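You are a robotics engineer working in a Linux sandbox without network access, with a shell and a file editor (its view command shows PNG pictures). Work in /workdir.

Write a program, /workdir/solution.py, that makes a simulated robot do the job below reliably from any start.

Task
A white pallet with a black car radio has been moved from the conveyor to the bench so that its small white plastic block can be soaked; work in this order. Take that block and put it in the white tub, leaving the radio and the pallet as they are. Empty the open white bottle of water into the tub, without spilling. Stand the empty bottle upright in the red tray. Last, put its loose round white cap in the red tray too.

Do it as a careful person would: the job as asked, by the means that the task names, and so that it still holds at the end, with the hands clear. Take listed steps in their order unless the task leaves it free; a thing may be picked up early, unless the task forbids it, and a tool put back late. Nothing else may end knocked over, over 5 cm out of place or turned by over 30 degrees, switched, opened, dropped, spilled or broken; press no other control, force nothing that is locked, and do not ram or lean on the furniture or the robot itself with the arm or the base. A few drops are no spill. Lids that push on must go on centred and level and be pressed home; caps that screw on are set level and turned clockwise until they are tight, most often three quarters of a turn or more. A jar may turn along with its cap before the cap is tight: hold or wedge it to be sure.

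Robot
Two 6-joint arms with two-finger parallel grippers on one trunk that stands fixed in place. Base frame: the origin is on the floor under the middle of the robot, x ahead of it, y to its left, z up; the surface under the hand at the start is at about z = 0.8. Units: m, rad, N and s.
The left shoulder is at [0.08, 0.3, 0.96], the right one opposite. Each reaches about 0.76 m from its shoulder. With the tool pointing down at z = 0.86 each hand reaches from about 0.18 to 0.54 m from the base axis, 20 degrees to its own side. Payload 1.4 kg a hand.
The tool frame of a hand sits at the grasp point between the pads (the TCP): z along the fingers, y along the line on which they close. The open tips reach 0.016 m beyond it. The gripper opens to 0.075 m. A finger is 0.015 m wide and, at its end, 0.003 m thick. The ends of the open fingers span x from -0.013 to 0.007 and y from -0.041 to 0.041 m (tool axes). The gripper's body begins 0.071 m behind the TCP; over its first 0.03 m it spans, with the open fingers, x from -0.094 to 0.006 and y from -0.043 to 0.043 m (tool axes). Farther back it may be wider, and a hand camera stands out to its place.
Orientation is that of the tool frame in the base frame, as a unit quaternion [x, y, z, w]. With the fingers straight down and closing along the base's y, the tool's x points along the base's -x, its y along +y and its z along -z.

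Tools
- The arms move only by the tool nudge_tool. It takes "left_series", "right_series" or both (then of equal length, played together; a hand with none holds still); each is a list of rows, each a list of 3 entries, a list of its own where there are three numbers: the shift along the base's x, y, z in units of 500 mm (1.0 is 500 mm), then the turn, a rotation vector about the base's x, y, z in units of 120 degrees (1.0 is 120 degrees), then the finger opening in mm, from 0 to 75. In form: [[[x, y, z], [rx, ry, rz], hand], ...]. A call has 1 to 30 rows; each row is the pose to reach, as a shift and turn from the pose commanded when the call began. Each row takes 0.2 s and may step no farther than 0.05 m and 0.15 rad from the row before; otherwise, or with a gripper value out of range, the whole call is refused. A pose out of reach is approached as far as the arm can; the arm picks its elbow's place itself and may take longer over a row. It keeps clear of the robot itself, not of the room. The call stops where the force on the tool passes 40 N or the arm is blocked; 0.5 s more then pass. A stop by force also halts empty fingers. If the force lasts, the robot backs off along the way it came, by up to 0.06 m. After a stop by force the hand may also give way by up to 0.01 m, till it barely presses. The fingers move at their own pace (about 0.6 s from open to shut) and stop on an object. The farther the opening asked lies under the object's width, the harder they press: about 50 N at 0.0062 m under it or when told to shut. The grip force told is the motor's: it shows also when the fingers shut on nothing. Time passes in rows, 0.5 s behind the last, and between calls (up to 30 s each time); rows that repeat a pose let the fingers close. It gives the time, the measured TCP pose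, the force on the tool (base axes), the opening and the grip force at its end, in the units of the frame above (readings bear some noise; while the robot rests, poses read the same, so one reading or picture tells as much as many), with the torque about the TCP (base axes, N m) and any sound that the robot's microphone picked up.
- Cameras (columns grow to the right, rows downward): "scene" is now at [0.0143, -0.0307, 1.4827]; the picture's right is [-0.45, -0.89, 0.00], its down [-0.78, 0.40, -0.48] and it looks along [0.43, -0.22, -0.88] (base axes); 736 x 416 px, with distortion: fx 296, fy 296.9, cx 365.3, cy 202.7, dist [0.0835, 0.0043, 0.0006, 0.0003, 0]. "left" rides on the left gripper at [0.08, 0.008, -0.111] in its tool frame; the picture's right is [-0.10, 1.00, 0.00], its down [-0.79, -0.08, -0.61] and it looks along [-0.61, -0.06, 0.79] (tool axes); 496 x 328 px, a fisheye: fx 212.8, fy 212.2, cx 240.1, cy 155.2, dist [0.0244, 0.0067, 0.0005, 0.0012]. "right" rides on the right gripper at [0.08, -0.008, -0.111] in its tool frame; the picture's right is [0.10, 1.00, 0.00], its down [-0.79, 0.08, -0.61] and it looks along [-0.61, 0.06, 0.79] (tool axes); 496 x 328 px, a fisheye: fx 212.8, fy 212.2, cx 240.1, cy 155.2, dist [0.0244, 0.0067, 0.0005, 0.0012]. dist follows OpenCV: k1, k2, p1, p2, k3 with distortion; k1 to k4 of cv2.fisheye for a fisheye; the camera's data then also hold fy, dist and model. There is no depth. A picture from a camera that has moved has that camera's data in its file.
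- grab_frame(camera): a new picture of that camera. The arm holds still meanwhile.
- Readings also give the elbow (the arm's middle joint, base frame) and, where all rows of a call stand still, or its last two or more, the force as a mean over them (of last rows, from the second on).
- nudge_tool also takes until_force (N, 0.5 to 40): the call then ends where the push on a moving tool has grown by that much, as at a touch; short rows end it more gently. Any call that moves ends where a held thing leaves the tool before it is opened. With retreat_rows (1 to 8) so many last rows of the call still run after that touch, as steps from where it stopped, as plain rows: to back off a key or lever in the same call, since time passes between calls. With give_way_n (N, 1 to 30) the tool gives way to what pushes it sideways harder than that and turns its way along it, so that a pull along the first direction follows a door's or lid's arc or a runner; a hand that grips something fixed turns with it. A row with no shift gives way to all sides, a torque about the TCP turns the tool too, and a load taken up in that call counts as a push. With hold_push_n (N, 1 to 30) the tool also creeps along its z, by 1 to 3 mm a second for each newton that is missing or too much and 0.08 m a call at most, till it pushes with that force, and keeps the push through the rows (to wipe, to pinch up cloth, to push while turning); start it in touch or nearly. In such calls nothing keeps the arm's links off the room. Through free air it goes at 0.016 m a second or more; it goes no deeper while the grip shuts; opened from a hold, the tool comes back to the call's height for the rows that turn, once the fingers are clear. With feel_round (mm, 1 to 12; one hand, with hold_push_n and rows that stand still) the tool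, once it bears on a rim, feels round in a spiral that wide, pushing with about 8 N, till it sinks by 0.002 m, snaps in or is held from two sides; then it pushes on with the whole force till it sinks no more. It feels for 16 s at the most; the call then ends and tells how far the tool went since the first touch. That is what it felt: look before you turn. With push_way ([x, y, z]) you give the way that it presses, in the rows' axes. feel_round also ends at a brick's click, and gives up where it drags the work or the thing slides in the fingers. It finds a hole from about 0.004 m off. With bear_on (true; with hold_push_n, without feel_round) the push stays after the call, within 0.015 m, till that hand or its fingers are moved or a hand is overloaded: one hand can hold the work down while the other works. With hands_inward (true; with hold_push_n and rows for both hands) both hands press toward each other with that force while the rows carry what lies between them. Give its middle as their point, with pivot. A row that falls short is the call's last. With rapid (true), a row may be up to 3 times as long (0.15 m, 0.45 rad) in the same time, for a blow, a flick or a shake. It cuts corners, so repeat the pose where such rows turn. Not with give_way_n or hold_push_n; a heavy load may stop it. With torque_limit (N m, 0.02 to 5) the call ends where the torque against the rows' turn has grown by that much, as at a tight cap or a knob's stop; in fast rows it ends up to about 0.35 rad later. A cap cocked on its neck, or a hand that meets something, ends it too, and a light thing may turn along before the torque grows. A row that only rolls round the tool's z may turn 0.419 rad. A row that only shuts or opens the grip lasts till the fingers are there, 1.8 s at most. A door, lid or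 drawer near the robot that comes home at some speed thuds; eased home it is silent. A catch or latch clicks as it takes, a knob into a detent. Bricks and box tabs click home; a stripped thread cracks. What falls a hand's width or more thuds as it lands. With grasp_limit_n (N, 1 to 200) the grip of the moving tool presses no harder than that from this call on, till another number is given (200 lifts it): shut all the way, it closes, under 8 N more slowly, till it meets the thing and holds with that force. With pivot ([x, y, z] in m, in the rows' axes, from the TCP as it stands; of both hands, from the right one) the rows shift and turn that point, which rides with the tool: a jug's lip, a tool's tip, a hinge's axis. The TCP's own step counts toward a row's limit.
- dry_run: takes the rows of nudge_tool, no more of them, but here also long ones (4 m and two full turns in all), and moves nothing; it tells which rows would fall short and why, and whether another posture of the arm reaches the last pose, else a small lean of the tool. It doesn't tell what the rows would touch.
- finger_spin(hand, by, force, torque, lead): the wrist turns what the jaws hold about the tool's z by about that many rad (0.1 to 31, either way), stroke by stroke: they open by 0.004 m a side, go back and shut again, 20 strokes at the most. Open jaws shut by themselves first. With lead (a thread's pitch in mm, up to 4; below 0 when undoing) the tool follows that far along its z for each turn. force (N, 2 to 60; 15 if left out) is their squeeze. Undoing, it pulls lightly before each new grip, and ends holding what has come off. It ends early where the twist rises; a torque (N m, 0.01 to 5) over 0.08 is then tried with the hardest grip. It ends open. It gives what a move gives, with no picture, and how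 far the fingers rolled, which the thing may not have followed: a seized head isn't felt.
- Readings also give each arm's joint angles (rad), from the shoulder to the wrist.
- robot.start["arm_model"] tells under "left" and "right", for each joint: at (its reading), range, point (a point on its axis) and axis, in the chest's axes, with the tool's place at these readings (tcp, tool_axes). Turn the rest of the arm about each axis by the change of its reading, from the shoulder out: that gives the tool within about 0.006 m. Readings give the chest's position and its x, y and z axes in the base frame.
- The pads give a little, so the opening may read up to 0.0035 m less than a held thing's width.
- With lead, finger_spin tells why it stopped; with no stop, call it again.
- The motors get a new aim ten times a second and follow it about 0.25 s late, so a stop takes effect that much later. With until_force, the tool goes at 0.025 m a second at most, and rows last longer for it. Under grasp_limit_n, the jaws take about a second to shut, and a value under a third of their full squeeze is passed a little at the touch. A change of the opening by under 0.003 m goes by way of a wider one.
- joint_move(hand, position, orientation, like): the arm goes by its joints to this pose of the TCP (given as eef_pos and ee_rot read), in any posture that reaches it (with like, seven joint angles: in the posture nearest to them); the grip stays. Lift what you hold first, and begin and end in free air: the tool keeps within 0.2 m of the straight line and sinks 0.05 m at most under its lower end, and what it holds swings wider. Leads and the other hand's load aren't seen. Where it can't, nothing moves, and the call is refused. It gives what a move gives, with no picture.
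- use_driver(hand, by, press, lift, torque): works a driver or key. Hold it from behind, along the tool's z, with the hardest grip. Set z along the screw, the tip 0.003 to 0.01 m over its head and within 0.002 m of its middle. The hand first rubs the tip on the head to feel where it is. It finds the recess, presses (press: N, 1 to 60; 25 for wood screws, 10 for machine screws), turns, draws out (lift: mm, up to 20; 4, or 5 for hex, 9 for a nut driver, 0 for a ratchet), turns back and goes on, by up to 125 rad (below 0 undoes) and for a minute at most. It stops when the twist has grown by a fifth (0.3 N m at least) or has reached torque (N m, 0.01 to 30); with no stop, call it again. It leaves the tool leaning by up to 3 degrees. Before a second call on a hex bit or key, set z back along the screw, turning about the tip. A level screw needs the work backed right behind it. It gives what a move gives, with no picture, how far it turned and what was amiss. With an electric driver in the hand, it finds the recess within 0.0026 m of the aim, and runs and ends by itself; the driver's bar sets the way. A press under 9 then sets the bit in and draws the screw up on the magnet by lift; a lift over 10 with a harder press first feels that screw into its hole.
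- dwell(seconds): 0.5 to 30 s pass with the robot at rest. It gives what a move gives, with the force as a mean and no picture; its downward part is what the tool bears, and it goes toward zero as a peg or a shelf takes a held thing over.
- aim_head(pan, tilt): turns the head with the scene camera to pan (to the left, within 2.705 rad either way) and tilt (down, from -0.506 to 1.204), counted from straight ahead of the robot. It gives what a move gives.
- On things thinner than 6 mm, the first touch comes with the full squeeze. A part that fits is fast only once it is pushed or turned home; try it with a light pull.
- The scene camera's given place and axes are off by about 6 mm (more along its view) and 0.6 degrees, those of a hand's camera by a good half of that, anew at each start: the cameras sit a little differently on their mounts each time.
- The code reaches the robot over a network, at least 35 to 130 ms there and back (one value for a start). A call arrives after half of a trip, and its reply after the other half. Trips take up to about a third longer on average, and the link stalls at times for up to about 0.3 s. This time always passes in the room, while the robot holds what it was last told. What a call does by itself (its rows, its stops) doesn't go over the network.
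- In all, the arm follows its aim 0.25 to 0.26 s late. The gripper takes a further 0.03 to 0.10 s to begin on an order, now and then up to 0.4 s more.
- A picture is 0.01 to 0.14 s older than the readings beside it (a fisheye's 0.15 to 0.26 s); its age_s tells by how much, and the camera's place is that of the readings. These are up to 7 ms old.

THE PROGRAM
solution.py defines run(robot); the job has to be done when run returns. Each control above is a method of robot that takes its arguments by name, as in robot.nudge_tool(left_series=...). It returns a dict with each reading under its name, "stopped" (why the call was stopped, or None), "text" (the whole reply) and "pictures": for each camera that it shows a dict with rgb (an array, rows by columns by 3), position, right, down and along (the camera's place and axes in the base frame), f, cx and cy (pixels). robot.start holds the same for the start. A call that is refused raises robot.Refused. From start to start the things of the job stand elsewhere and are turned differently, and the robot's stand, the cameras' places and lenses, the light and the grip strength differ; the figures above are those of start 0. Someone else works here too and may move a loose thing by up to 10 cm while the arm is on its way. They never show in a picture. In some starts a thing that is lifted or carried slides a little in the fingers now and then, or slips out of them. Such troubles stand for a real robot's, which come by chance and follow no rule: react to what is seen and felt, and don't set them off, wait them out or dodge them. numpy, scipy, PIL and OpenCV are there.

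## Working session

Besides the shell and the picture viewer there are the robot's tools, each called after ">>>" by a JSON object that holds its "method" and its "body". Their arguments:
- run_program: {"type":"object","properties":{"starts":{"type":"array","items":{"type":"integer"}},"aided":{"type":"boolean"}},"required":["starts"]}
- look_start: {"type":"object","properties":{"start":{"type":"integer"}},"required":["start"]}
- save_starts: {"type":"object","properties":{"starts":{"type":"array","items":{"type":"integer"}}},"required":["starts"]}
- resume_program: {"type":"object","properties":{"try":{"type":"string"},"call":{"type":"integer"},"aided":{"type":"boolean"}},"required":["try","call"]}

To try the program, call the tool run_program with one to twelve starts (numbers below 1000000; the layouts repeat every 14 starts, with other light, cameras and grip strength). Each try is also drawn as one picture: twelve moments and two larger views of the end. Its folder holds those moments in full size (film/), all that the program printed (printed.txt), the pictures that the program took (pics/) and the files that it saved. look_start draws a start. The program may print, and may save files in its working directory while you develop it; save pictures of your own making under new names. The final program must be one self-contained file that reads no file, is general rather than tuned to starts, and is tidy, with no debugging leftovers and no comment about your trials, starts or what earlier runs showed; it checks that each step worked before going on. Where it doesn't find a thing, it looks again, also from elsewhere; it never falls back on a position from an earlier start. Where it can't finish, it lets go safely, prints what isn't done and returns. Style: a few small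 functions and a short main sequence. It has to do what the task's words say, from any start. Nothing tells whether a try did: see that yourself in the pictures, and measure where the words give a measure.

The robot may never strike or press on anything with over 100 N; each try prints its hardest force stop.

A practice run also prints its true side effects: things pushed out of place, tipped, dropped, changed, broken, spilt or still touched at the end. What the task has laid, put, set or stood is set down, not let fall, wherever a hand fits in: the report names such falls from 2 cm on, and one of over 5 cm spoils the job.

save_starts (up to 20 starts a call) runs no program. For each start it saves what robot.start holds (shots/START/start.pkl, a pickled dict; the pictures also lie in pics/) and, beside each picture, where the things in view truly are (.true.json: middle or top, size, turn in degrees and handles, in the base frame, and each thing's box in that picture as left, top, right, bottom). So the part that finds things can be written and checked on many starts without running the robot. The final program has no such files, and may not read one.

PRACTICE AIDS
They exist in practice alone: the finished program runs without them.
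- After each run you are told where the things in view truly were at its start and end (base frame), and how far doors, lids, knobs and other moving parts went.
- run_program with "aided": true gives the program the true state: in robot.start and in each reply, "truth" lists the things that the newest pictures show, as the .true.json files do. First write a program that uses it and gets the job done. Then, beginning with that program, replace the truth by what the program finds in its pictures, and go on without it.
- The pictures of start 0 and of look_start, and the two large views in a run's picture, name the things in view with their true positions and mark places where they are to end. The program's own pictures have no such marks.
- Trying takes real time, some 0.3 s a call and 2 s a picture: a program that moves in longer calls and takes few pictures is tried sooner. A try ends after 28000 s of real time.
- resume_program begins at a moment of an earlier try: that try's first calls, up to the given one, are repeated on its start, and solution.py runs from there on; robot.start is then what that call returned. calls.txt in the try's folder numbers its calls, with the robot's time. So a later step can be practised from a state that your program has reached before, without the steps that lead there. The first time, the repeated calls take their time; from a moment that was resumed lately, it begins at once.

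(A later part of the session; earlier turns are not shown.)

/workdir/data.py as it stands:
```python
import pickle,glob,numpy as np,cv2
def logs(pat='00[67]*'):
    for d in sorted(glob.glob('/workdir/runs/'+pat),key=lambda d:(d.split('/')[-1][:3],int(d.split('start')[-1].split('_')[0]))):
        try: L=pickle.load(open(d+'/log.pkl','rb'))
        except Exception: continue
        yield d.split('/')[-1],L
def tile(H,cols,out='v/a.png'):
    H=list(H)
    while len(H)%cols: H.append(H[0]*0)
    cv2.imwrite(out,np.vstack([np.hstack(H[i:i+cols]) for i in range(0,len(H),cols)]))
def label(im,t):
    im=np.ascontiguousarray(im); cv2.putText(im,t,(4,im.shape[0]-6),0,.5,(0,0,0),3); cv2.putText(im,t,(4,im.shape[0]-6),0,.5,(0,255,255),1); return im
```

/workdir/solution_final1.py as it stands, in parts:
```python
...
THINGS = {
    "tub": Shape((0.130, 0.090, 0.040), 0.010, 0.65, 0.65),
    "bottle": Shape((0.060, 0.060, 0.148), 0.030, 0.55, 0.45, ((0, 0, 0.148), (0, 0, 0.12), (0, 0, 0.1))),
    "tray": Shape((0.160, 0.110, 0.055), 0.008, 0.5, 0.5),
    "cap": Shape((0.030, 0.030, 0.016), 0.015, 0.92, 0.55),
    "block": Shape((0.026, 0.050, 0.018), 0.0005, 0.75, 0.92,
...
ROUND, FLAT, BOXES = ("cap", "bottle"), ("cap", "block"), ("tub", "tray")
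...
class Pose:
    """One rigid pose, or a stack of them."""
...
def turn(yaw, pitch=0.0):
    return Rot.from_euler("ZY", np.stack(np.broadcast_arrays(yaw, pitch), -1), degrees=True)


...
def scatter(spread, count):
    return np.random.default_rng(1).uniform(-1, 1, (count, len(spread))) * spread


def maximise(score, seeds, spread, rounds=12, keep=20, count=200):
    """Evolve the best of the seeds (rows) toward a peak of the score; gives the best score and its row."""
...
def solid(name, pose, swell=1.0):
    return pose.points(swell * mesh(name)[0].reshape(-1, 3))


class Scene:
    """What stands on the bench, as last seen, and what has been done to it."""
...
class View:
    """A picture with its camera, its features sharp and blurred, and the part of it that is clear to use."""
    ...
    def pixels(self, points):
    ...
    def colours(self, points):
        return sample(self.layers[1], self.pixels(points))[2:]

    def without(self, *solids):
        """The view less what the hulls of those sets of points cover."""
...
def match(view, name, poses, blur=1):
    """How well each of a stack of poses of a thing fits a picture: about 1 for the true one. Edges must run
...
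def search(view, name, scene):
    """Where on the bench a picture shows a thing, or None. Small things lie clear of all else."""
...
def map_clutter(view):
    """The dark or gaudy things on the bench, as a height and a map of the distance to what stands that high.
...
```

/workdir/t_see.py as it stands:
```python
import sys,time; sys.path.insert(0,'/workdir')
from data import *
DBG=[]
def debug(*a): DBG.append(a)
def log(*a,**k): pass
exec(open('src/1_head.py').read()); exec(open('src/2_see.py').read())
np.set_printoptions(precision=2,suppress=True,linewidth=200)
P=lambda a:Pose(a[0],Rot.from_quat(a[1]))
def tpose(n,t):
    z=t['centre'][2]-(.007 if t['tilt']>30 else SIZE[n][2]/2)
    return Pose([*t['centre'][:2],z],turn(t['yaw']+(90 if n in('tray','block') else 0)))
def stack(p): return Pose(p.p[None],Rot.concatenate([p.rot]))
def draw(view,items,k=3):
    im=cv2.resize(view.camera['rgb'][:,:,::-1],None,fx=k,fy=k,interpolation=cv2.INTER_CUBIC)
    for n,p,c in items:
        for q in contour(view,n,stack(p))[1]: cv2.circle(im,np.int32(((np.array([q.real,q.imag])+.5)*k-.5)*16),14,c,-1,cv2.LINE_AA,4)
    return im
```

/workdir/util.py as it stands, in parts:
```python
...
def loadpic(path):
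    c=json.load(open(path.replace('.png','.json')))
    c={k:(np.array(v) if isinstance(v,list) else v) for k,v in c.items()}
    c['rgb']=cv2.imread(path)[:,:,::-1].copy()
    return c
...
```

>>> {"method": "run_program", "body": {"starts": [112,113,114,115,116,117,118]}}

```text
start 112: the program ran to its end; ended at 255 s after 128 calls; force stops 0; side effects: none; picture: runs/021_start112/film.png
truly, at the start (base frame, m): small white edge block middle [0.472, 0.142, 0.809], turned -90.0 degrees; sponge tub middle [0.584, -0.073, 0.82], turned 178.0 degrees; rinse water bottle middle [0.562, -0.177, 0.874], turned 12.0 degrees; reject tray top [0.405, -0.222, 0.804], turned 58.0 degrees; lid middle [0.4, 0.01, 0.808], turned -90.0 degrees; reject tray middle [0.405, -0.222, 0.827], turned 58.0 degrees; radio volume knob middle [0.52, 0.248, 0.855], turned to 0.0 degrees (shut 0.0, open 270.0); radio mute key middle [0.532, 0.256, 0.888], slid to -0.0 (shut 0.0, open 0.001); radio aux key middle [0.534, 0.256, 0.904], slid to -0.0 (shut 0.0, open 0.001); radio test key middle [0.53, 0.237, 0.888], slid to -0.0 (shut 0.0, open 0.001); radio fm key middle [0.536, 0.256, 0.92], slid to -0.0 (shut 0.0, open 0.001); radio disc key middle [0.532, 0.237, 0.904], slid to -0.0 (shut 0.0, open 0.001); radio am key middle [0.534, 0.237, 0.92], slid to -0.0 (shut 0.0, open 0.001); radio lower left soft key middle [0.527, 0.211, 0.881], slid to -0.0 (shut 0.0, open 0.001); radio power key middle [0.538, 0.246, 0.936], slid to -0.0 (shut 0.0, open 0.001); radio upper left soft key middle [0.53, 0.211, 0.902], slid to -0.0 (shut 0.0, open 0.001)
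truly, at the end (base frame, m): small white edge block middle [0.593, -0.076, 0.813], turned -140.0 degrees; sponge tub middle [0.584, -0.073, 0.82], turned 178.0 degrees; rinse water bottle middle [0.376, -0.19, 0.878], turned -7.0 degrees; reject tray top [0.405, -0.222, 0.804], turned 58.0 degrees; reject tray middle [0.405, -0.222, 0.827], turned 58.0 degrees; blue print button middle [0.434, 0.68, 0.877], slid to -0.0 (shut 0.0, open 0.002); printer lid middle [0.51, 0.71, 0.882], turned to -0.0 degrees (shut 0.0, open 110.0); label printer middle [0.476, 0.71, 0.839], turned -90.0 degrees; marker pen middle [0.405, 0.835, 0.809], turned -20.0 degrees; radio fm key middle [0.536, 0.256, 0.92], slid to -0.0 (shut 0.0, open 0.001); radio power key middle [0.538, 0.246, 0.936], slid to -0.0 (shut 0.0, open 0.001); radio aux key middle [0.534, 0.256, 0.904], slid to -0.0 (shut 0.0, open 0.001); radio mute key middle [0.532, 0.256, 0.888], slid to -0.0 (shut 0.0, open 0.001); sponge middle [0.63, 0.515, 0.816]; radio am key middle [0.534, 0.237, 0.92], slid to -0.0 (shut 0.0, open 0.001); radio disc key middle [0.532, 0.237, 0.904], slid to -0.0 (shut 0.0, open 0.001)
truly, parts that move: radio volume knob turns from 0 (shut) to 270 (open) degrees: 0 at the start, 0 to 0 on the way, 0 at the end; radio mute key slides from 0 (shut) to 1 (open) mm: -0 at the start, -0 to -0 on the way, -0 at the end; radio aux key slides from 0 (shut) to 1 (open) mm: -0 at the start, -0 to -0 on the way, -0 at the end; radio test key slides from 0 (shut) to 1 (open) mm: -0 at the start, -0 to -0 on the way, -0 at the end; radio fm key slides from 0 (shut) to 1 (open) mm: -0 at the start, -0 to -0 on the way, -0 at the end; radio disc key slides from 0 (shut) to 1 (open) mm: -0 at the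 start, -0 to -0 on the way, -0 at the end; radio am key slides from 0 (shut) to 1 (open) mm: -0 at the start, -0 to -0 on the way, -0 at the end; radio lower left soft key slides from 0 (shut) to 1 (open) mm: -0 at the start, -0 to -0 on the way, -0 at the end
Done.

start 113: the program ran to its end; ended at 254 s after 129 calls; force stops 0; side effects: none; picture: runs/021_start113/film.png
truly, at the start (base frame, m): small white edge block middle [0.422, 0.192, 0.809], turned -90.0 degrees; sponge tub middle [0.522, -0.037, 0.82], turned -18.0 degrees; rinse water bottle middle [0.509, -0.167, 0.874], turned -178.0 degrees; reject tray top [0.368, -0.231, 0.804], turned -93.0 degrees; lid middle [0.35, 0.06, 0.808], turned -90.0 degrees; reject tray middle [0.368, -0.231, 0.827], turned -93.0 degrees; radio volume knob middle [0.47, 0.298, 0.855], turned to 0.0 degrees (shut 0.0, open 270.0); radio test key middle [0.48, 0.287, 0.888], slid to -0.0 (shut 0.0, open 0.001); radio mute key middle [0.482, 0.306, 0.888], slid to -0.0 (shut 0.0, open 0.001); screwdriver direction slider middle [0.567, -0.27, 0.853], slid to 0.0 (shut 0.0, open 0.009); radio lower left soft key middle [0.477, 0.261, 0.881], slid to -0.0 (shut 0.0, open 0.001); radio disc key middle [0.482, 0.287, 0.904], slid to -0.0 (shut 0.0, open 0.001); radio aux key middle [0.484, 0.306, 0.904], slid to -0.0 (shut 0.0, open 0.001); electric screwdriver middle [0.567, -0.307, 0.831], turned -90.0 degrees; radio upper left soft key middle [0.48, 0.261, 0.902], slid to -0.0 (shut 0.0, open 0.001); radio am key middle [0.484, 0.287, 0.92], slid to -0.0 (shut 0.0, open 0.001)
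truly, at the end (base frame, m): sponge tub middle [0.522, -0.037, 0.82], turned -18.0 degrees; rinse water bottle middle [0.525, -0.152, 0.874], turned -167.0 degrees; reject tray top [0.368, -0.231, 0.804], turned -93.0 degrees; lid middle [0.35, 0.06, 0.808], turned -90.0 degrees; reject tray middle [0.368, -0.231, 0.827], turned -93.0 degrees; radio fm key middle [0.486, 0.306, 0.92], slid to -0.0 (shut 0.0, open 0.001); radio power key middle [0.488, 0.296, 0.936], slid to -0.0 (shut 0.0, open 0.001); radio aux key middle [0.484, 0.306, 0.904], slid to -0.0 (shut 0.0, open 0.001); radio mute key middle [0.482, 0.306, 0.888], slid to -0.0 (shut 0.0, open 0.001); radio am key middle [0.484, 0.287, 0.92], slid to -0.0 (shut 0.0, open 0.001); radio disc key middle [0.482, 0.287, 0.904], slid to -0.0 (shut 0.0, open 0.001); radio test key middle [0.48, 0.287, 0.888], slid to -0.0 (shut 0.0, open 0.001); radio volume knob middle [0.47, 0.298, 0.855], turned to 0.0 degrees (shut 0.0, open 270.0); radio upper left soft key middle [0.48, 0.261, 0.902], slid to -0.0 (shut 0.0, open 0.001); radio lower left soft key middle [0.477, 0.261, 0.881], slid to -0.0 (shut 0.0, open 0.001); sponge middle [0.58, 0.565, 0.816]
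truly, parts that move: radio volume knob turns from 0 (shut) to 270 (open) degrees: 0 at the start, 0 to 0 on the way, 0 at the end; radio test key slides from 0 (shut) to 1 (open) mm: -0 at the start, -0 to -0 on the way, -0 at the end; radio mute key slides from 0 (shut) to 1 (open) mm: -0 at the start, -0 to -0 on the way, -0 at the end; screwdriver direction slider slides from 0 (shut) to 9 (open) mm: 0 at the start, 0 to 0 on the way, 0 at the end; radio lower left soft key slides from 0 (shut) to 1 (open) mm: -0 at the start, -0 to -0 on the way, -0 at the end; radio disc key slides from 0 (shut) to 1 (open) mm: -0 at the start, -0 to -0 on the way, -0 at the end; radio aux key slides from 0 (shut) to 1 (open) mm: -0 at the start, -0 to -0 on the way, -0 at the end; radio upper left soft key slides from 0 (shut) to 1 (open) mm: -0 at the start, -0 to -0 on the way, -0 at the end
not to be seen: cap
not to be seen: cap
Not done: stand the bottle in the tray; put the cap in the tray

start 114: the program ran to its end; ended at 266 s after 132 calls; force stops 0; side effects: none; picture: runs/021_start114/film.png
truly, at the start (base frame, m): small white edge block middle [0.522, 0.242, 0.809], turned -90.0 degrees; sponge tub middle [0.459, 0.011, 0.82], turned -163.0 degrees; rinse water bottle middle [0.627, -0.091, 0.874], turned 90.0 degrees; reject tray top [0.434, -0.194, 0.804], turned 171.0 degrees; lid middle [0.45, 0.11, 0.808], turned -90.0 degrees; reject tray middle [0.434, -0.194, 0.827], turned 171.0 degrees; radio back key middle [0.571, 0.276, 0.844], slid to -0.0 (shut 0.0, open 0.001); radio lower left soft key middle [0.577, 0.311, 0.881], slid to -0.0 (shut 0.0, open 0.001); radio upper left soft key middle [0.58, 0.311, 0.902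], slid to -0.0 (shut 0.0, open 0.001); radio seek key middle [0.57, 0.25, 0.844], slid to -0.0 (shut 0.0, open 0.001); radio test key middle [0.58, 0.337, 0.888], slid to -0.0 (shut 0.0, open 0.001); radio disc key middle [0.582, 0.337, 0.904], slid to -0.0 (shut 0.0, open 0.001); radio tone key middle [0.571, 0.224, 0.844], slid to -0.0 (shut 0.0, open 0.001); radio mute key middle [0.582, 0.356, 0.888], slid to -0.0 (shut 0.0, open 0.001); radio am key middle [0.584, 0.337, 0.92], slid to -0.0 (shut 0.0, open 0.001); radio aux key middle [0.584, 0.356, 0.904], slid to -0.0 (shut 0.0, open 0.001)
truly, at the end (base frame, m): small white edge block middle [0.464, 0.005, 0.811], turned -158.0 degrees; sponge tub middle [0.459, 0.011, 0.82], turned -163.0 degrees; rinse water bottle middle [0.455, -0.179, 0.878], turned -19.0 degrees; reject tray top [0.431, -0.195, 0.804], turned 168.0 degrees; lid middle [0.431, -0.233, 0.812], turned -3.0 degrees; reject tray middle [0.431, -0.195, 0.827], turned 168.0 degrees; blue print button middle [0.484, 0.78, 0.877], slid to -0.0 (shut 0.0, open 0.002); radio fm key middle [0.586, 0.356, 0.92], slid to -0.0 (shut 0.0, open 0.001); radio power key middle [0.588, 0.346, 0.936], slid to -0.0 (shut 0.0, open 0.001); radio aux key middle [0.584, 0.356, 0.904], slid to -0.0 (shut 0.0, open 0.001); radio mute key middle [0.582, 0.356, 0.888], slid to -0.0 (shut 0.0, open 0.001); radio am key middle [0.584, 0.337, 0.92], slid to -0.0 (shut 0.0, open 0.001); radio disc key middle [0.582, 0.337, 0.904], slid to -0.0 (shut 0.0, open 0.001); radio test key middle [0.58, 0.337, 0.888], slid to -0.0 (shut 0.0, open 0.001); radio volume knob middle [0.57, 0.348, 0.855], turned to 0.0 degrees (shut 0.0, open 270.0); label printer middle [0.526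, 0.81, 0.839], turned -90.0 degrees
truly, parts that move: radio back key slides from 0 (shut) to 1 (open) mm: -0 at the start, -0 to -0 on the way, -0 at the end; radio lower left soft key slides from 0 (shut) to 1 (open) mm: -0 at the start, -0 to -0 on the way, -0 at the end; radio upper left soft key slides from 0 (shut) to 1 (open) mm: -0 at the start, -0 to -0 on the way, -0 at the end; radio seek key slides from 0 (shut) to 1 (open) mm: -0 at the start, -0 to -0 on the way, -0 at the end; radio test key slides from 0 (shut) to 1 (open) mm: -0 at the start, -0 to -0 on the way, -0 at the end; radio disc key slides from 0 (shut) to 1 (open) mm: -0 at the start, -0 to -0 on the way, -0 at the end; radio tone key slides from 0 (shut) to 1 (open) mm: -0 at the start, -0 to -0 on the way, -0 at the end; radio mute key slides from 0 (shut) to 1 (open) mm: -0 at the start, -0 to -0 on the way, -0 at the end
Done.

start 115: the program ran to its end; ended at 271 s after 131 calls; force stops 0; side effects: none; picture: runs/021_start115/film.png
truly, at the start (base frame, m): small white edge block middle [0.504, 0.151, 0.809], turned 93.0 degrees; sponge tub middle [0.585, -0.072, 0.82], turned -172.0 degrees; rinse water bottle middle [0.622, -0.205, 0.874], turned -9.0 degrees; reject tray top [0.507, -0.288, 0.804], turned 180.0 degrees; lid middle [0.45, 0.01, 0.808], turned -90.0 degrees; reject tray middle [0.507, -0.288, 0.827], turned 180.0 degrees; radio volume knob middle [0.57, 0.248, 0.855], turned to 0.0 degrees (shut 0.0, open 270.0); radio mute key middle [0.582, 0.256, 0.888], slid to -0.0 (shut 0.0, open 0.001); radio aux key middle [0.584, 0.256, 0.904], slid to -0.0 (shut 0.0, open 0.001); radio test key middle [0.58, 0.237, 0.888], slid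 to -0.0 (shut 0.0, open 0.001); radio disc key middle [0.582, 0.237, 0.904], slid to -0.0 (shut 0.0, open 0.001); radio fm key middle [0.586, 0.256, 0.92], slid to -0.0 (shut 0.0, open 0.001); radio lower left soft key middle [0.577, 0.211, 0.881], slid to -0.0 (shut 0.0, open 0.001); radio am key middle [0.584, 0.237, 0.92], slid to -0.0 (shut 0.0, open 0.001); radio upper left soft key middle [0.58, 0.211, 0.902], slid to -0.0 (shut 0.0, open 0.001); radio power key middle [0.588, 0.246, 0.936], slid to -0.0 (shut 0.0, open 0.001)
truly, at the end (base frame, m): small white edge block middle [0.598, -0.07, 0.811], turned 41.0 degrees; sponge tub middle [0.585, -0.072, 0.82], turned -172.0 degrees; rinse water bottle middle [0.521, -0.254, 0.878], turned -89.0 degrees; reject tray top [0.507, -0.288, 0.804], turned 180.0 degrees; lid middle [0.517, -0.308, 0.812], turned -15.0 degrees; reject tray middle [0.507, -0.288, 0.827], turned 180.0 degrees; blue print button middle [0.484, 0.68, 0.877], slid to -0.0 (shut 0.0, open 0.002); label printer middle [0.526, 0.71, 0.839], turned -90.0 degrees; printer lid middle [0.56, 0.71, 0.882], turned to -0.0 degrees (shut 0.0, open 110.0); marker pen middle [0.455, 0.835, 0.809], turned -20.0 degrees; radio fm key middle [0.586, 0.256, 0.92], slid to -0.0 (shut 0.0, open 0.001); radio power key middle [0.588, 0.246, 0.936], slid to -0.0 (shut 0.0, open 0.001); radio aux key middle [0.584, 0.256, 0.904], slid to -0.0 (shut 0.0, open 0.001); radio mute key middle [0.582, 0.256, 0.888], slid to -0.0 (shut 0.0, open 0.001); radio am key middle [0.584, 0.237, 0.92], slid to -0.0 (shut 0.0, open 0.001); radio disc key middle [0.582, 0.237, 0.904], slid to -0.0 (shut 0.0, open 0.001)
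truly, parts that move: radio volume knob turns from 0 (shut) to 270 (open) degrees: 0 at the start, 0 to 0 on the way, 0 at the end; radio mute key slides from 0 (shut) to 1 (open) mm: -0 at the start, -0 to -0 on the way, -0 at the end; radio aux key slides from 0 (shut) to 1 (open) mm: -0 at the start, -0 to -0 on the way, -0 at the end; radio test key slides from 0 (shut) to 1 (open) mm: -0 at the start, -0 to -0 on the way, -0 at the end; radio disc key slides from 0 (shut) to 1 (open) mm: -0 at the start, -0 to -0 on the way, -0 at the end; radio fm key slides from 0 (shut) to 1 (open) mm: -0 at the start, -0 to -0 on the way, -0 at the end; radio lower left soft key slides from 0 (shut) to 1 (open) mm: -0 at the start, -0 to -0 on the way, -0 at the end; radio am key slides from 0 (shut) to 1 (open) mm: -0 at the start, -0 to -0 on the way, -0 at the end
Done.

start 116: the program ran to its end; ended at 299 s after 148 calls; force stops 0; side effects: none; picture: runs/021_start116/film.png
truly, at the start (base frame, m): small white edge block middle [0.472, 0.142, 0.809], turned -90.0 degrees; sponge tub middle [0.463, -0.096, 0.82], turned -94.0 degrees; rinse water bottle middle [0.631, -0.109, 0.874], turned -95.0 degrees; reject tray top [0.443, -0.259, 0.804], turned 99.0 degrees; lid middle [0.4, 0.01, 0.808], turned -90.0 degrees; reject tray middle [0.443, -0.259, 0.827], turned 99.0 degrees; radio volume knob middle [0.52, 0.248, 0.855], turned to 0.0 degrees (shut 0.0, open 270.0); radio mute key middle [0.532, 0.256, 0.888], slid to -0.0 (shut 0.0, open 0.001); radio aux key middle [0.534, 0.256, 0.904], slid to -0.0 (shut 0.0, open 0.001); radio test key middle [0.53, 0.237, 0.888], slid to -0.0 (shut 0.0, open 0.001); radio fm key middle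 [0.536, 0.256, 0.92], slid to -0.0 (shut 0.0, open 0.001); radio disc key middle [0.532, 0.237, 0.904], slid to -0.0 (shut 0.0, open 0.001); radio am key middle [0.534, 0.237, 0.92], slid to -0.0 (shut 0.0, open 0.001); radio lower left soft key middle [0.527, 0.211, 0.881], slid to -0.0 (shut 0.0, open 0.001); radio power key middle [0.538, 0.246, 0.936], slid to -0.0 (shut 0.0, open 0.001); radio upper left soft key middle [0.53, 0.211, 0.902], slid to -0.0 (shut 0.0, open 0.001)
truly, at the end (base frame, m): small white edge block middle [0.476, -0.101, 0.811], turned -91.0 degrees; sponge tub middle [0.463, -0.096, 0.82], turned -94.0 degrees; rinse water bottle middle [0.496, -0.258, 0.878], turned -136.0 degrees; reject tray top [0.449, -0.258, 0.804], turned 99.0 degrees; lid middle [0.438, -0.272, 0.812], turned -50.0 degrees; reject tray middle [0.449, -0.258, 0.827], turned 99.0 degrees; blue print button middle [0.434, 0.68, 0.877], slid to -0.0 (shut 0.0, open 0.002); printer lid middle [0.51, 0.71, 0.882], turned to -0.0 degrees (shut 0.0, open 110.0); label printer middle [0.476, 0.71, 0.839], turned -90.0 degrees; marker pen middle [0.405, 0.835, 0.809], turned -20.0 degrees; radio fm key middle [0.536, 0.256, 0.92], slid to -0.0 (shut 0.0, open 0.001); radio power key middle [0.538, 0.246, 0.936], slid to -0.0 (shut 0.0, open 0.001); radio aux key middle [0.534, 0.256, 0.904], slid to -0.0 (shut 0.0, open 0.001); sponge middle [0.63, 0.515, 0.816]; radio mute key middle [0.532, 0.256, 0.888], slid to -0.0 (shut 0.0, open 0.001); radio am key middle [0.534, 0.237, 0.92], slid to -0.0 (shut 0.0, open 0.001)
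truly, parts that move: radio volume knob turns from 0 (shut) to 270 (open) degrees: 0 at the start, 0 to 0 on the way, 0 at the end; radio mute key slides from 0 (shut) to 1 (open) mm: -0 at the start, -0 to -0 on the way, -0 at the end; radio aux key slides from 0 (shut) to 1 (open) mm: -0 at the start, -0 to -0 on the way, -0 at the end; radio test key slides from 0 (shut) to 1 (open) mm: -0 at the start, -0 to -0 on the way, -0 at the end; radio fm key slides from 0 (shut) to 1 (open) mm: -0 at the start, -0 to -0 on the way, -0 at the end; radio disc key slides from 0 (shut) to 1 (open) mm: -0 at the start, -0 to -0 on the way, -0 at the end; radio am key slides from 0 (shut) to 1 (open) mm: -0 at the start, -0 to -0 on the way, -0 at the end; radio lower left soft key slides from 0 (shut) to 1 (open) mm: -0 at the start, -0 to -0 on the way, -0 at the end
the bottle is not in the fingers
Done.

start 117: the program ran to its end; ended at 255 s after 131 calls; force stops 0; side effects: none; picture: runs/021_start117/film.png
truly, at the start (base frame, m): small white edge block middle [0.522, 0.142, 0.809], turned -90.0 degrees; sponge tub middle [0.47, -0.089, 0.82], turned -164.0 degrees; rinse water bottle middle [0.627, -0.146, 0.874], turned -34.0 degrees; reject tray top [0.512, -0.321, 0.804], turned 45.0 degrees; lid middle [0.45, 0.01, 0.808], turned -90.0 degrees; reject tray middle [0.512, -0.321, 0.827], turned 45.0 degrees; radio volume knob middle [0.57, 0.248, 0.855], turned to 0.0 degrees (shut 0.0, open 270.0); radio mute key middle [0.582, 0.256, 0.888], slid to -0.0 (shut 0.0, open 0.001); radio aux key middle [0.584, 0.256, 0.904], slid to -0.0 (shut 0.0, open 0.001); radio test key middle [0.58, 0.237, 0.888], slid to -0.0 (shut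 0.0, open 0.001); radio disc key middle [0.582, 0.237, 0.904], slid to -0.0 (shut 0.0, open 0.001); radio fm key middle [0.586, 0.256, 0.92], slid to -0.0 (shut 0.0, open 0.001); radio am key middle [0.584, 0.237, 0.92], slid to -0.0 (shut 0.0, open 0.001); radio lower left soft key middle [0.577, 0.211, 0.881], slid to -0.0 (shut 0.0, open 0.001); radio power key middle [0.588, 0.246, 0.936], slid to -0.0 (shut 0.0, open 0.001); radio upper left soft key middle [0.58, 0.211, 0.902], slid to -0.0 (shut 0.0, open 0.001)
truly, at the end (base frame, m): small white edge block middle [0.474, -0.093, 0.813], turned -164.0 degrees; sponge tub middle [0.47, -0.089, 0.82], turned -164.0 degrees; rinse water bottle middle [0.548, -0.353, 0.878], turned -65.0 degrees; reject tray top [0.515, -0.321, 0.804], turned 45.0 degrees; lid middle [0.503, -0.309, 0.812], turned -90.0 degrees; reject tray middle [0.515, -0.321, 0.827], turned 45.0 degrees; blue print button middle [0.484, 0.68, 0.877], slid to -0.0 (shut 0.0, open 0.002); label printer middle [0.526, 0.71, 0.839], turned -90.0 degrees; printer lid middle [0.56, 0.71, 0.882], turned to -0.0 degrees (shut 0.0, open 110.0); radio fm key middle [0.586, 0.256, 0.92], slid to -0.0 (shut 0.0, open 0.001); radio power key middle [0.588, 0.246, 0.936], slid to -0.0 (shut 0.0, open 0.001); radio aux key middle [0.584, 0.256, 0.904], slid to -0.0 (shut 0.0, open 0.001); radio mute key middle [0.582, 0.256, 0.888], slid to -0.0 (shut 0.0, open 0.001); radio am key middle [0.584, 0.237, 0.92], slid to -0.0 (shut 0.0, open 0.001); radio disc key middle [0.582, 0.237, 0.904], slid to -0.0 (shut 0.0, open 0.001); radio volume knob middle [0.57, 0.248, 0.855], turned to 0.0 degrees (shut 0.0, open 270.0)
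truly, parts that move: radio volume knob turns from 0 (shut) to 270 (open) degrees: 0 at the start, 0 to 0 on the way, 0 at the end; radio mute key slides from 0 (shut) to 1 (open) mm: -0 at the start, -0 to -0 on the way, -0 at the end; radio aux key slides from 0 (shut) to 1 (open) mm: -0 at the start, -0 to -0 on the way, -0 at the end; radio test key slides from 0 (shut) to 1 (open) mm: -0 at the start, -0 to -0 on the way, -0 at the end; radio disc key slides from 0 (shut) to 1 (open) mm: -0 at the start, -0 to -0 on the way, -0 at the end; radio fm key slides from 0 (shut) to 1 (open) mm: -0 at the start, -0 to -0 on the way, -0 at the end; radio am key slides from 0 (shut) to 1 (open) mm: -0 at the start, -0 to -0 on the way, -0 at the end; radio lower left soft key slides from 0 (shut) to 1 (open) mm: -0 at the start, -0 to -0 on the way, -0 at the end
Done.

start 118: the program ran to its end; ended at 255 s after 129 calls; force stops 0; side effects: none; picture: runs/021_start118/film.png
truly, at the start (base frame, m): small white edge block middle [0.472, 0.242, 0.809], turned -90.0 degrees; sponge tub middle [0.451, 0.009, 0.82], turned 163.0 degrees; rinse water bottle middle [0.652, 0.042, 0.874], turned 24.0 degrees; reject tray top [0.412, -0.176, 0.804], turned 121.0 degrees; lid middle [0.4, 0.11, 0.808], turned -90.0 degrees; reject tray middle [0.412, -0.176, 0.827], turned 121.0 degrees; radio back key middle [0.521, 0.276, 0.844], slid to -0.0 (shut 0.0, open 0.001); radio volume knob middle [0.52, 0.348, 0.855], turned to 0.0 degrees (shut 0.0, open 270.0); radio seek key middle [0.52, 0.25, 0.844], slid to -0.0 (shut 0.0, open 0.001); radio tone key middle [0.521, 0.224, 0.844], slid to -0.0 (shut 0.0, open 0.001); radio lower right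 soft key middle [0.527, 0.188, 0.881], slid to -0.0 (shut 0.0, open 0.001); radio upper right soft key middle [0.53, 0.188, 0.902], slid to -0.0 (shut 0.0, open 0.001); radio star key middle [0.529, 0.168, 0.882], slid to -0.0 (shut 0.0, open 0.001); radio number seven key middle [0.53, 0.168, 0.895], slid to -0.0 (shut 0.0, open 0.001); radio number four key middle [0.532, 0.168, 0.908], slid to -0.0 (shut 0.0, open 0.001); radio number one key middle [0.534, 0.168, 0.921], slid to -0.0 (shut 0.0, open 0.001)
truly, at the end (base frame, m): sponge tub middle [0.451, 0.009, 0.82], turned 163.0 degrees; rinse water bottle middle [0.381, -0.199, 0.878], turned 42.0 degrees; reject tray top [0.412, -0.176, 0.804], turned 122.0 degrees; lid middle [0.438, -0.165, 0.812], turned -51.0 degrees; reject tray middle [0.412, -0.176, 0.827], turned 122.0 degrees; radio fm key middle [0.536, 0.356, 0.92], slid to -0.0 (shut 0.0, open 0.001); radio power key middle [0.538, 0.346, 0.936], slid to -0.0 (shut 0.0, open 0.001); radio aux key middle [0.534, 0.356, 0.904], slid to -0.0 (shut 0.0, open 0.001); radio am key middle [0.534, 0.337, 0.92], slid to -0.0 (shut 0.0, open 0.001); radio mute key middle [0.532, 0.356, 0.888], slid to -0.0 (shut 0.0, open 0.001); radio disc key middle [0.532, 0.337, 0.904], slid to -0.0 (shut 0.0, open 0.001); radio test key middle [0.53, 0.337, 0.888], slid to -0.0 (shut 0.0, open 0.001); radio volume knob middle [0.52, 0.348, 0.855], turned to 0.0 degrees (shut 0.0, open 270.0); radio upper left soft key middle [0.53, 0.311, 0.902], slid to -0.0 (shut 0.0, open 0.001); radio lower left soft key middle [0.527, 0.311, 0.881], slid to -0.0 (shut 0.0, open 0.001); printer lid middle [0.51, 0.81, 0.882], turned to -0.0 degrees (shut 0.0, open 110.0)
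truly, parts that move: radio back key slides from 0 (shut) to 1 (open) mm: -0 at the start, -0 to -0 on the way, -0 at the end; radio volume knob turns from 0 (shut) to 270 (open) degrees: 0 at the start, 0 to 0 on the way, 0 at the end; radio seek key slides from 0 (shut) to 1 (open) mm: -0 at the start, -0 to -0 on the way, -0 at the end; radio tone key slides from 0 (shut) to 1 (open) mm: -0 at the start, -0 to -0 on the way, -0 at the end; radio lower right soft key slides from 0 (shut) to 1 (open) mm: -0 at the start, -0 to -0 on the way, -0 at the end; radio upper right soft key slides from 0 (shut) to 1 (open) mm: -0 at the start, -0 to -0 on the way, -0 at the end; radio star key slides from 0 (shut) to 1 (open) mm: -0 at the start, -0 to -0 on the way, -0 at the end; radio number seven key slides from 0 (shut) to 1 (open) mm: -0 at the start, -0 to -0 on the way, -0 at the end
Done.
```

```bash
cd /workdir && ls runs/021_start113 runs/021_start113/pics | head -70; cat runs/021_start113/pics/$(ls runs/021_start113/pics | grep scene.json | tail -1); cat util.py
```

```text
runs/021_start113:
calls.txt
film
film.png
pics
printed.txt
solution.py

runs/021_start113/pics:
000_left.json
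000_left.png
000_right.json
000_right.png
000_scene.json
000_scene.png
005_scene.json
005_scene.png
008_scene.json
008_scene.png
010_scene.json
010_scene.png
012_left.json
012_left.png
016_right.json
016_right.png
024_left.json
024_left.png
026_left.json
026_left.png
029_left.json
029_left.png
041_left.json
041_left.png
044_left.json
044_left.png
058_scene.json
058_scene.png
061_scene.json
061_scene.png
063_scene.json
063_scene.png
065_left.json
065_left.png
073_right.json
073_right.png
075_right.json
075_right.png
078_right.json
078_right.png
080_right.json
080_right.png
093_right.json
093_right.png
096_right.json
096_right.png
103_right.json
103_right.png
125_scene.json
125_scene.png
127_scene.json
127_scene.png
129_scene.json
129_scene.png
131_left.json
131_left.png
134_scene.json
134_scene.png
136_scene.json
136_scene.png
138_scene.json
{"position": [0.0336, -0.0292, 1.5037], "right": [-0.3444, -0.9388, 0.0], "down": [-0.6737, 0.2472, -0.6965], "along": [0.6538, -0.2399, -0.7176], "f": 271.3, "cx": 365.3, "cy": 202.7, "fy": 272.1, "dist": [0.0835, 0.0043, 0.0006, 0.0003, 0], "model": "radial", "age_s": 0.033}import pickle,json,cv2,numpy as np
def start(s): return pickle.load(open(f'/workdir/shots/{s}/start.pkl','rb'))
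def truth(s):
    seen={}
    for c in ['scene','left','right']:
        for t in json.load(open(f'/workdir/shots/{s}/pics/000_{c}.true.json'))['things']:
            if 'centre' in t: seen.setdefault(t['name'],t)
    return seen
def loadpic(path):
    c=json.load(open(path.replace('.png','.json')))
    c={k:(np.array(v) if isinstance(v,list) else v) for k,v in c.items()}
    c['rgb']=cv2.imread(path)[:,:,::-1].copy()
    return c
def project(cam,P):
    P=np.asarray(P,float); d=P-cam['position']
    x,y,z=d@cam['right'],d@cam['down'],d@cam['along']
    k=cam['dist']
    if cam['model']=='fisheye':
        r=np.hypot(x,y)+1e-12; t=np.arctan2(r,z)
        td=t*(1+k[0]*t**2+k[1]*t**4+k[2]*t**6+k[3]*t**8)
        u,v=x/r*td,y/r*td
    else:
        a,b=x/z,y/z; r2=a*a+b*b; g=1+k[0]*r2+k[1]*r2**2+k[4]*r2**3
        u=a*g+2*k[2]*a*b+k[3]*(r2+2*a*a); v=b*g+k[2]*(r2+2*b*b)+2*k[3]*a*b
    return np.stack([cam['f']*u+cam['cx'],cam['fy']*v+cam['cy']],-1)
def ortho(cam,z=0.8,x=(0.25,0.85),y=(-0.5,0.45),res=0.001):
    X,Y=np.meshgrid(np.arange(x[1],x[0],-res),np.arange(y[1],y[0],-res),indexing='ij')
    uv=project(cam,np.stack([X,Y,np.full_like(X,z)],-1)).astype(np.float32)
    return cv2.remap(cam['rgb'],uv[...,0],uv[...,1],cv2.INTER_CUBIC)
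def wire(t):
    c=np.array(t['centre']); s=np.array(t['size']); a=np.radians(t['yaw'])
    R=np.array([[np.cos(a),-np.sin(a),0],[np.sin(a),np.cos(a),0],[0,0,1]])
    if t['name'] in('lid','rinse water bottle'):
        u=np.linspace(0,2*np.pi,40)
        ring=lambda r,z:np.c_[r*np.cos(u),r*np.sin(u),0*u+z]+c
        if t['name']=='lid': return [ring(s[0]/2,-s[2]/2),ring(s[0]/2,s[2]/2)]
        return [ring(s[0]/2,-s[2]/2),ring(s[0]/2,-s[2]/2+.11),ring(.013,s[2]/2)]
    q=np.array([[1,1],[1,-1],[-1,-1],[-1,1],[1,1]])*s[:2]/2
    q=np.vstack([np.linspace(q[i],q[i+1],8) for i in range(4)])
    return [np.c_[q,np.full(len(q),z)]@R.T+c for z in(-s[2]/2,s[2]/2)]
def overlay(cam,things,k=2):
    im=cv2.resize(cam['rgb'][:,:,::-1],None,fx=k,fy=k,interpolation=cv2.INTER_CUBIC)
    for t in things:
        if 'size' not in t or 'centre' not in t: continue
        for w in wire(t):
            cv2.polylines(im,[np.int32(((project(cam,w)+.5)*k-.5)*16)],False,(0,255,255),1,cv2.LINE_AA,4)
    return im
def sheet(run,idx=None,cols=3,k=1.0,out='v/a.png'):
    L=pickle.load(open(f'/workdir/runs/{run}/log.pkl','rb'))
    if idx is None:
        print([(i,l['tag'],l['name'],round(l['clock'])) for i,l in enumerate(L)]); return L
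    H=[]
    for i in idx:
        l=L[i]; im=l['pic']['rgb'][:,:,::-1]
        if im.shape[1]>500: im=cv2.resize(im[110:274,244:492],(496,328),interpolation=cv2.INTER_CUBIC)
        im=cv2.resize(im,None,fx=k,fy=k,interpolation=cv2.INTER_CUBIC).copy()
        cv2.putText(im,f"{i} {l['tag']} {l['name']} {l['clock']:.0f}",(5,im.shape[0]-8),0,.55,(0,255,255),2); H.append(im)
    while len(H)%cols: H.append(H[0]*0)
    cv2.imwrite(out,np.vstack([np.hstack(H[i:i+cols]) for i in range(0,len(H),cols)]))
```

View /workdir/runs/021_start113/film.png

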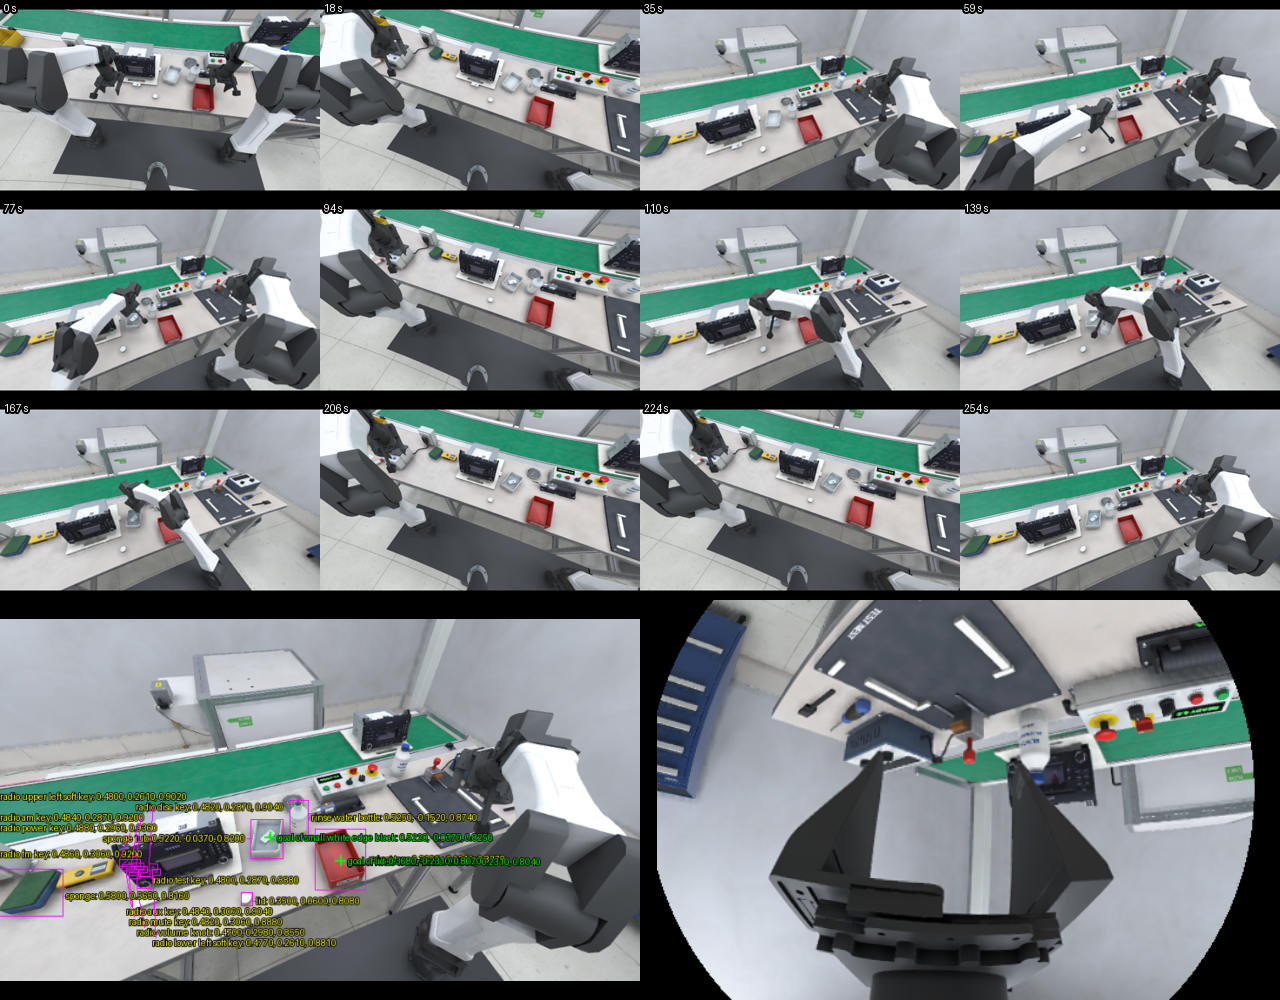

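```bash
cd /workdir && cat > t_113.py <<'E'
exec(open('t_see.py').read())
from util import loadpic
ims=[]
for k in ('005_scene','008_scene','010_scene','012_left','058_scene','125_scene','127_scene','129_scene'):
    v=View(loadpic(f'runs/021_start113/pics/{k}.png')); S=Scene(); DBG.clear()
    for name in THINGS:
        if name in FLAT: S.clutter=map_clutter(v.without(*(solid(o,p) for o,p in S.things.items())))
        p=search(v.without(*[solid(o,S.things[o]) for o in ROUND if o in S.things]),name,S)
        if p: S.things[name]=p
    print(k,[(d[1],float(d[2]),d[3][:2].round(3).tolist()) for d in DBG])
    t=Pose([.35,.06,.8],turn(0.)); m=lambda rows:match(v,'cap',Pose(np.c_[rows,np.full(len(rows),.8)],turn(np.zeros(len(rows)))))
    s,r=maximise(m,t.p[:2]+scatter(np.array([.025,.025]),2000),[.003,.003]); print('   local',s,r,v.colours(np.array([[*r,.811],[r[0],r[1]+.04,.8]])).T.tolist())
    c=v.pixels(np.array([[*r,.808]]))[0]; x,y=int(c.real),int(c.imag)
    ims.append(cv2.resize(v.camera['rgb'][y-20:y+20,x-20:x+20,::-1],None,fx=6,fy=6,interpolation=cv2.INTER_NEAREST))
tile(ims,4)
E
OMP_NUM_THREADS=1 python3 t_113.py; grep -h "search cap" runs/0*/debug.txt | awk '{print $4}' | sort -n | uniq -c | awk '{printf "%s:%s ",$2,$1}'
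```

```text
005_scene [('tub', 1.07, [0.521, -0.025]), ('bottle', 0.71, [0.51, -0.157]), ('tray', 0.98, [0.368, -0.22]), ('cap', 0.89, [0.605, 0.454]), ('block', 0.86, [0.428, 0.203])]
   local 0.5396818214608027 [0.35 0.07] [[0.06560594588518143, -0.0010209564352408051, -0.0002854380290955305], [0.0434805303812027, 0.023839568719267845, -0.018095672130584717]]
008_scene [('tub', 1.09, [0.515, -0.027]), ('bottle', 0.78, [0.503, -0.157]), ('tray', 0.94, [0.363, -0.222]), ('cap', 0.81, [0.6, 0.45]), ('block', 0.9, [0.422, 0.201])]
   local 0.5320229493891355 [0.35 0.07] [[0.04492773115634918, 0.00020405196119099855, -4.3455351260490716e-05], [0.021877679973840714, 0.024367019534111023, -0.01917470246553421]]
010_scene [('tub', 1.03, [0.526, -0.025]), ('bottle', 0.76, [0.513, -0.157]), ('tray', 1.02, [0.373, -0.22]), ('cap', 0.69, [0.587, -0.07]), ('block', 0.83, [0.529, -0.028])]
   local 0.6161847284145652 [0.36 0.07] [[0.05046859011054039, -4.147682830080157e-06, -0.00038484614924527705], [0.015532106161117554, 0.02440227009356022, -0.017145508900284767]]
012_left [('tub', 0.41, [0.329, 0.204]), ('bottle', 0.39, [0.269, -0.143]), ('tray', 0.92, [0.398, -0.328]), ('cap', 0.9, [0.363, 0.028]), ('block', 0.82, [0.429, 0.174])]
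   local 0.4136627330501959 [0.36 0.04] [[-0.3245059847831726, 0.028588201850652695, -0.012864678166806698], [0.08096104115247726, -0.0024568322114646435, -0.0034895071294158697]]
058_scene [('tub', 1.09, [0.522, -0.024]), ('bottle', 0.75, [0.508, -0.156]), ('tray', 0.98, [0.368, -0.221]), ('cap', 0.86, [0.605, 0.455]), ('block', 1.2, [0.531, -0.027])]
   local 0.530203205528667 [0.35 0.07] [[0.07351307570934296, 0.000425325968535617, -0.00037763346335850656], [0.03848143666982651, 0.024112343788146973, -0.016513288021087646]]
125_scene [('tub', 1.07, [0.521, -0.024]), ('bottle', 0.54, [0.475, -0.03]), ('tray', 0.98, [0.369, -0.22]), ('cap', 0.89, [0.605, 0.455]), ('block', 1.23, [0.532, -0.029])]
   local 0.54732249759744 [0.35 0.07] [[0.0690675675868988, -0.0002786280238069594, 0.0004227704484947026], [0.042691342532634735, 0.024297315627336502, -0.018696334213018417]]
127_scene [('tub', 1.05, [0.515, -0.025]), ('bottle', 0.49, [0.467, -0.03]), ('tray', 0.95, [0.363, -0.222]), ('cap', 0.82, [0.6, 0.45]), ('block', 1.32, [0.526, -0.03])]
   local 0.5281081385899034 [0.35 0.07] [[0.043937887996435165, 0.0010105366818606853, -2.5860914320219308e-05], [0.02637600153684616, 0.02294199913740158, -0.016534345224499702]]
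129_scene [('tub', 1.05, [0.527, -0.024]), ('bottle', 0.54, [0.486, -0.02]), ('tray', 1.02, [0.373, -0.22]), ('cap', 0.68, [0.608, 0.456]), ('block', 1.28, [0.538, -0.029])]
   local 0.5821304153921388 [0.36 0.07] [[0.04940006136894226, 0.00013048922119196504, -0.000640164886135608], [0.01841265894472599, 0.022511227056384087, -0.01836053654551506]]
1.06:1 1.07:2 1.09:1 1.11:2 1.12:2 1.13:5 1.14:6 1.15:9 1.16:3 1.17:12 1.18:22 1.19:17 1.2:32 1.21:25 1.22:47 1.23:35 1.24:27 1.25:8 1.26:3 1.27:5 1.28:3 1.29:9 1.3:7 1.31:3 1.32:2 1.33:1 1.34:1 1.35:2 
```

View /workdir/v/a.png

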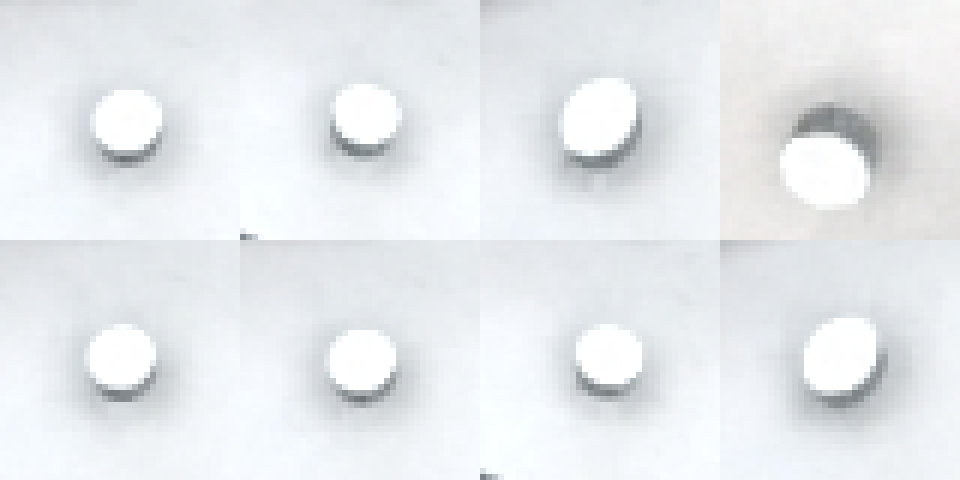

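>>> {"method": "save_starts", "body": {"starts": [1000,1001,1002,1003,1004,1005,1006,1007,1008,1009,1010,1011,1012,1013,1014,1015,1016,1017,1018,1019]}}

```text
shots/1000: start.pkl, pics/000_scene.true.json, pics/000_right.true.json, pics/000_left.true.json
shots/1001: start.pkl, pics/000_scene.true.json, pics/000_right.true.json, pics/000_left.true.json
shots/1002: start.pkl, pics/000_scene.true.json, pics/000_right.true.json, pics/000_left.true.json
shots/1003: start.pkl, pics/000_scene.true.json, pics/000_right.true.json, pics/000_left.true.json
shots/1004: start.pkl, pics/000_scene.true.json, pics/000_right.true.json, pics/000_left.true.json
shots/1005: start.pkl, pics/000_scene.true.json, pics/000_right.true.json, pics/000_left.true.json
shots/1006: start.pkl, pics/000_scene.true.json, pics/000_right.true.json, pics/000_left.true.json
shots/1007: start.pkl, pics/000_scene.true.json, pics/000_right.true.json, pics/000_left.true.json
shots/1008: start.pkl, pics/000_scene.true.json, pics/000_right.true.json, pics/000_left.true.json
shots/1009: start.pkl, pics/000_scene.true.json, pics/000_right.true.json, pics/000_left.true.json
shots/1010: start.pkl, pics/000_scene.true.json, pics/000_right.true.json, pics/000_left.true.json
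shots/1011: start.pkl, pics/000_scene.true.json, pics/000_right.true.json, pics/000_left.true.json
shots/1012: start.pkl, pics/000_scene.true.json, pics/000_right.true.json, pics/000_left.true.json
shots/1013: start.pkl, pics/000_scene.true.json, pics/000_right.true.json, pics/000_left.true.json
shots/1014: start.pkl, pics/000_scene.true.json, pics/000_right.true.json, pics/000_left.true.json
shots/1015: start.pkl, pics/000_scene.true.json, pics/000_right.true.json, pics/000_left.true.json
shots/1016: start.pkl, pics/000_scene.true.json, pics/000_right.true.json, pics/000_left.true.json
shots/1017: start.pkl, pics/000_scene.true.json, pics/000_right.true.json, pics/000_left.true.json
shots/1018: start.pkl, pics/000_scene.true.json, pics/000_right.true.json, pics/000_left.true.json
shots/1019: start.pkl, pics/000_scene.true.json, pics/000_right.true.json, pics/000_left.true.json
```

```bash
cd /workdir && ls shots | sort -n | tr '\n' ' '
```

```text
0 1 2 3 4 5 6 7 8 9 10 11 12 13 14 15 16 17 18 19 1000 1001 1002 1003 1004 1005 1006 1007 1008 1009 1010 1011 1012 1013 1014 1015 1016 1017 1018 1019 
```

>>> {"method": "save_starts", "body": {"starts": [1020,1021,1022,1023,1024,1025,1026,1027,1028,1029,1030,1031,1032,1033,1034,1035,1036,1037,1038,1039]}}

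```text
shots/1020: start.pkl, pics/000_scene.true.json, pics/000_right.true.json, pics/000_left.true.json
shots/1021: start.pkl, pics/000_scene.true.json, pics/000_right.true.json, pics/000_left.true.json
shots/1022: start.pkl, pics/000_scene.true.json, pics/000_right.true.json, pics/000_left.true.json
shots/1023: start.pkl, pics/000_scene.true.json, pics/000_right.true.json, pics/000_left.true.json
shots/1024: start.pkl, pics/000_scene.true.json, pics/000_right.true.json, pics/000_left.true.json
shots/1025: start.pkl, pics/000_scene.true.json, pics/000_right.true.json, pics/000_left.true.json
shots/1026: start.pkl, pics/000_scene.true.json, pics/000_right.true.json, pics/000_left.true.json
shots/1027: start.pkl, pics/000_scene.true.json, pics/000_right.true.json, pics/000_left.true.json
shots/1028: start.pkl, pics/000_scene.true.json, pics/000_right.true.json, pics/000_left.true.json
shots/1029: start.pkl, pics/000_scene.true.json, pics/000_right.true.json, pics/000_left.true.json
shots/1030: start.pkl, pics/000_scene.true.json, pics/000_right.true.json, pics/000_left.true.json
shots/1031: start.pkl, pics/000_scene.true.json, pics/000_right.true.json, pics/000_left.true.json
shots/1032: start.pkl, pics/000_scene.true.json, pics/000_right.true.json, pics/000_left.true.json
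shots/1033: start.pkl, pics/000_scene.true.json, pics/000_right.true.json, pics/000_left.true.json
shots/1034: start.pkl, pics/000_scene.true.json, pics/000_right.true.json, pics/000_left.true.json
shots/1035: start.pkl, pics/000_scene.true.json, pics/000_right.true.json, pics/000_left.true.json
shots/1036: start.pkl, pics/000_scene.true.json, pics/000_right.true.json, pics/000_left.true.json
shots/1037: start.pkl, pics/000_scene.true.json, pics/000_right.true.json, pics/000_left.true.json
shots/1038: start.pkl, pics/000_scene.true.json, pics/000_right.true.json, pics/000_left.true.json
shots/1039: start.pkl, pics/000_scene.true.json, pics/000_right.true.json, pics/000_left.true.json
```

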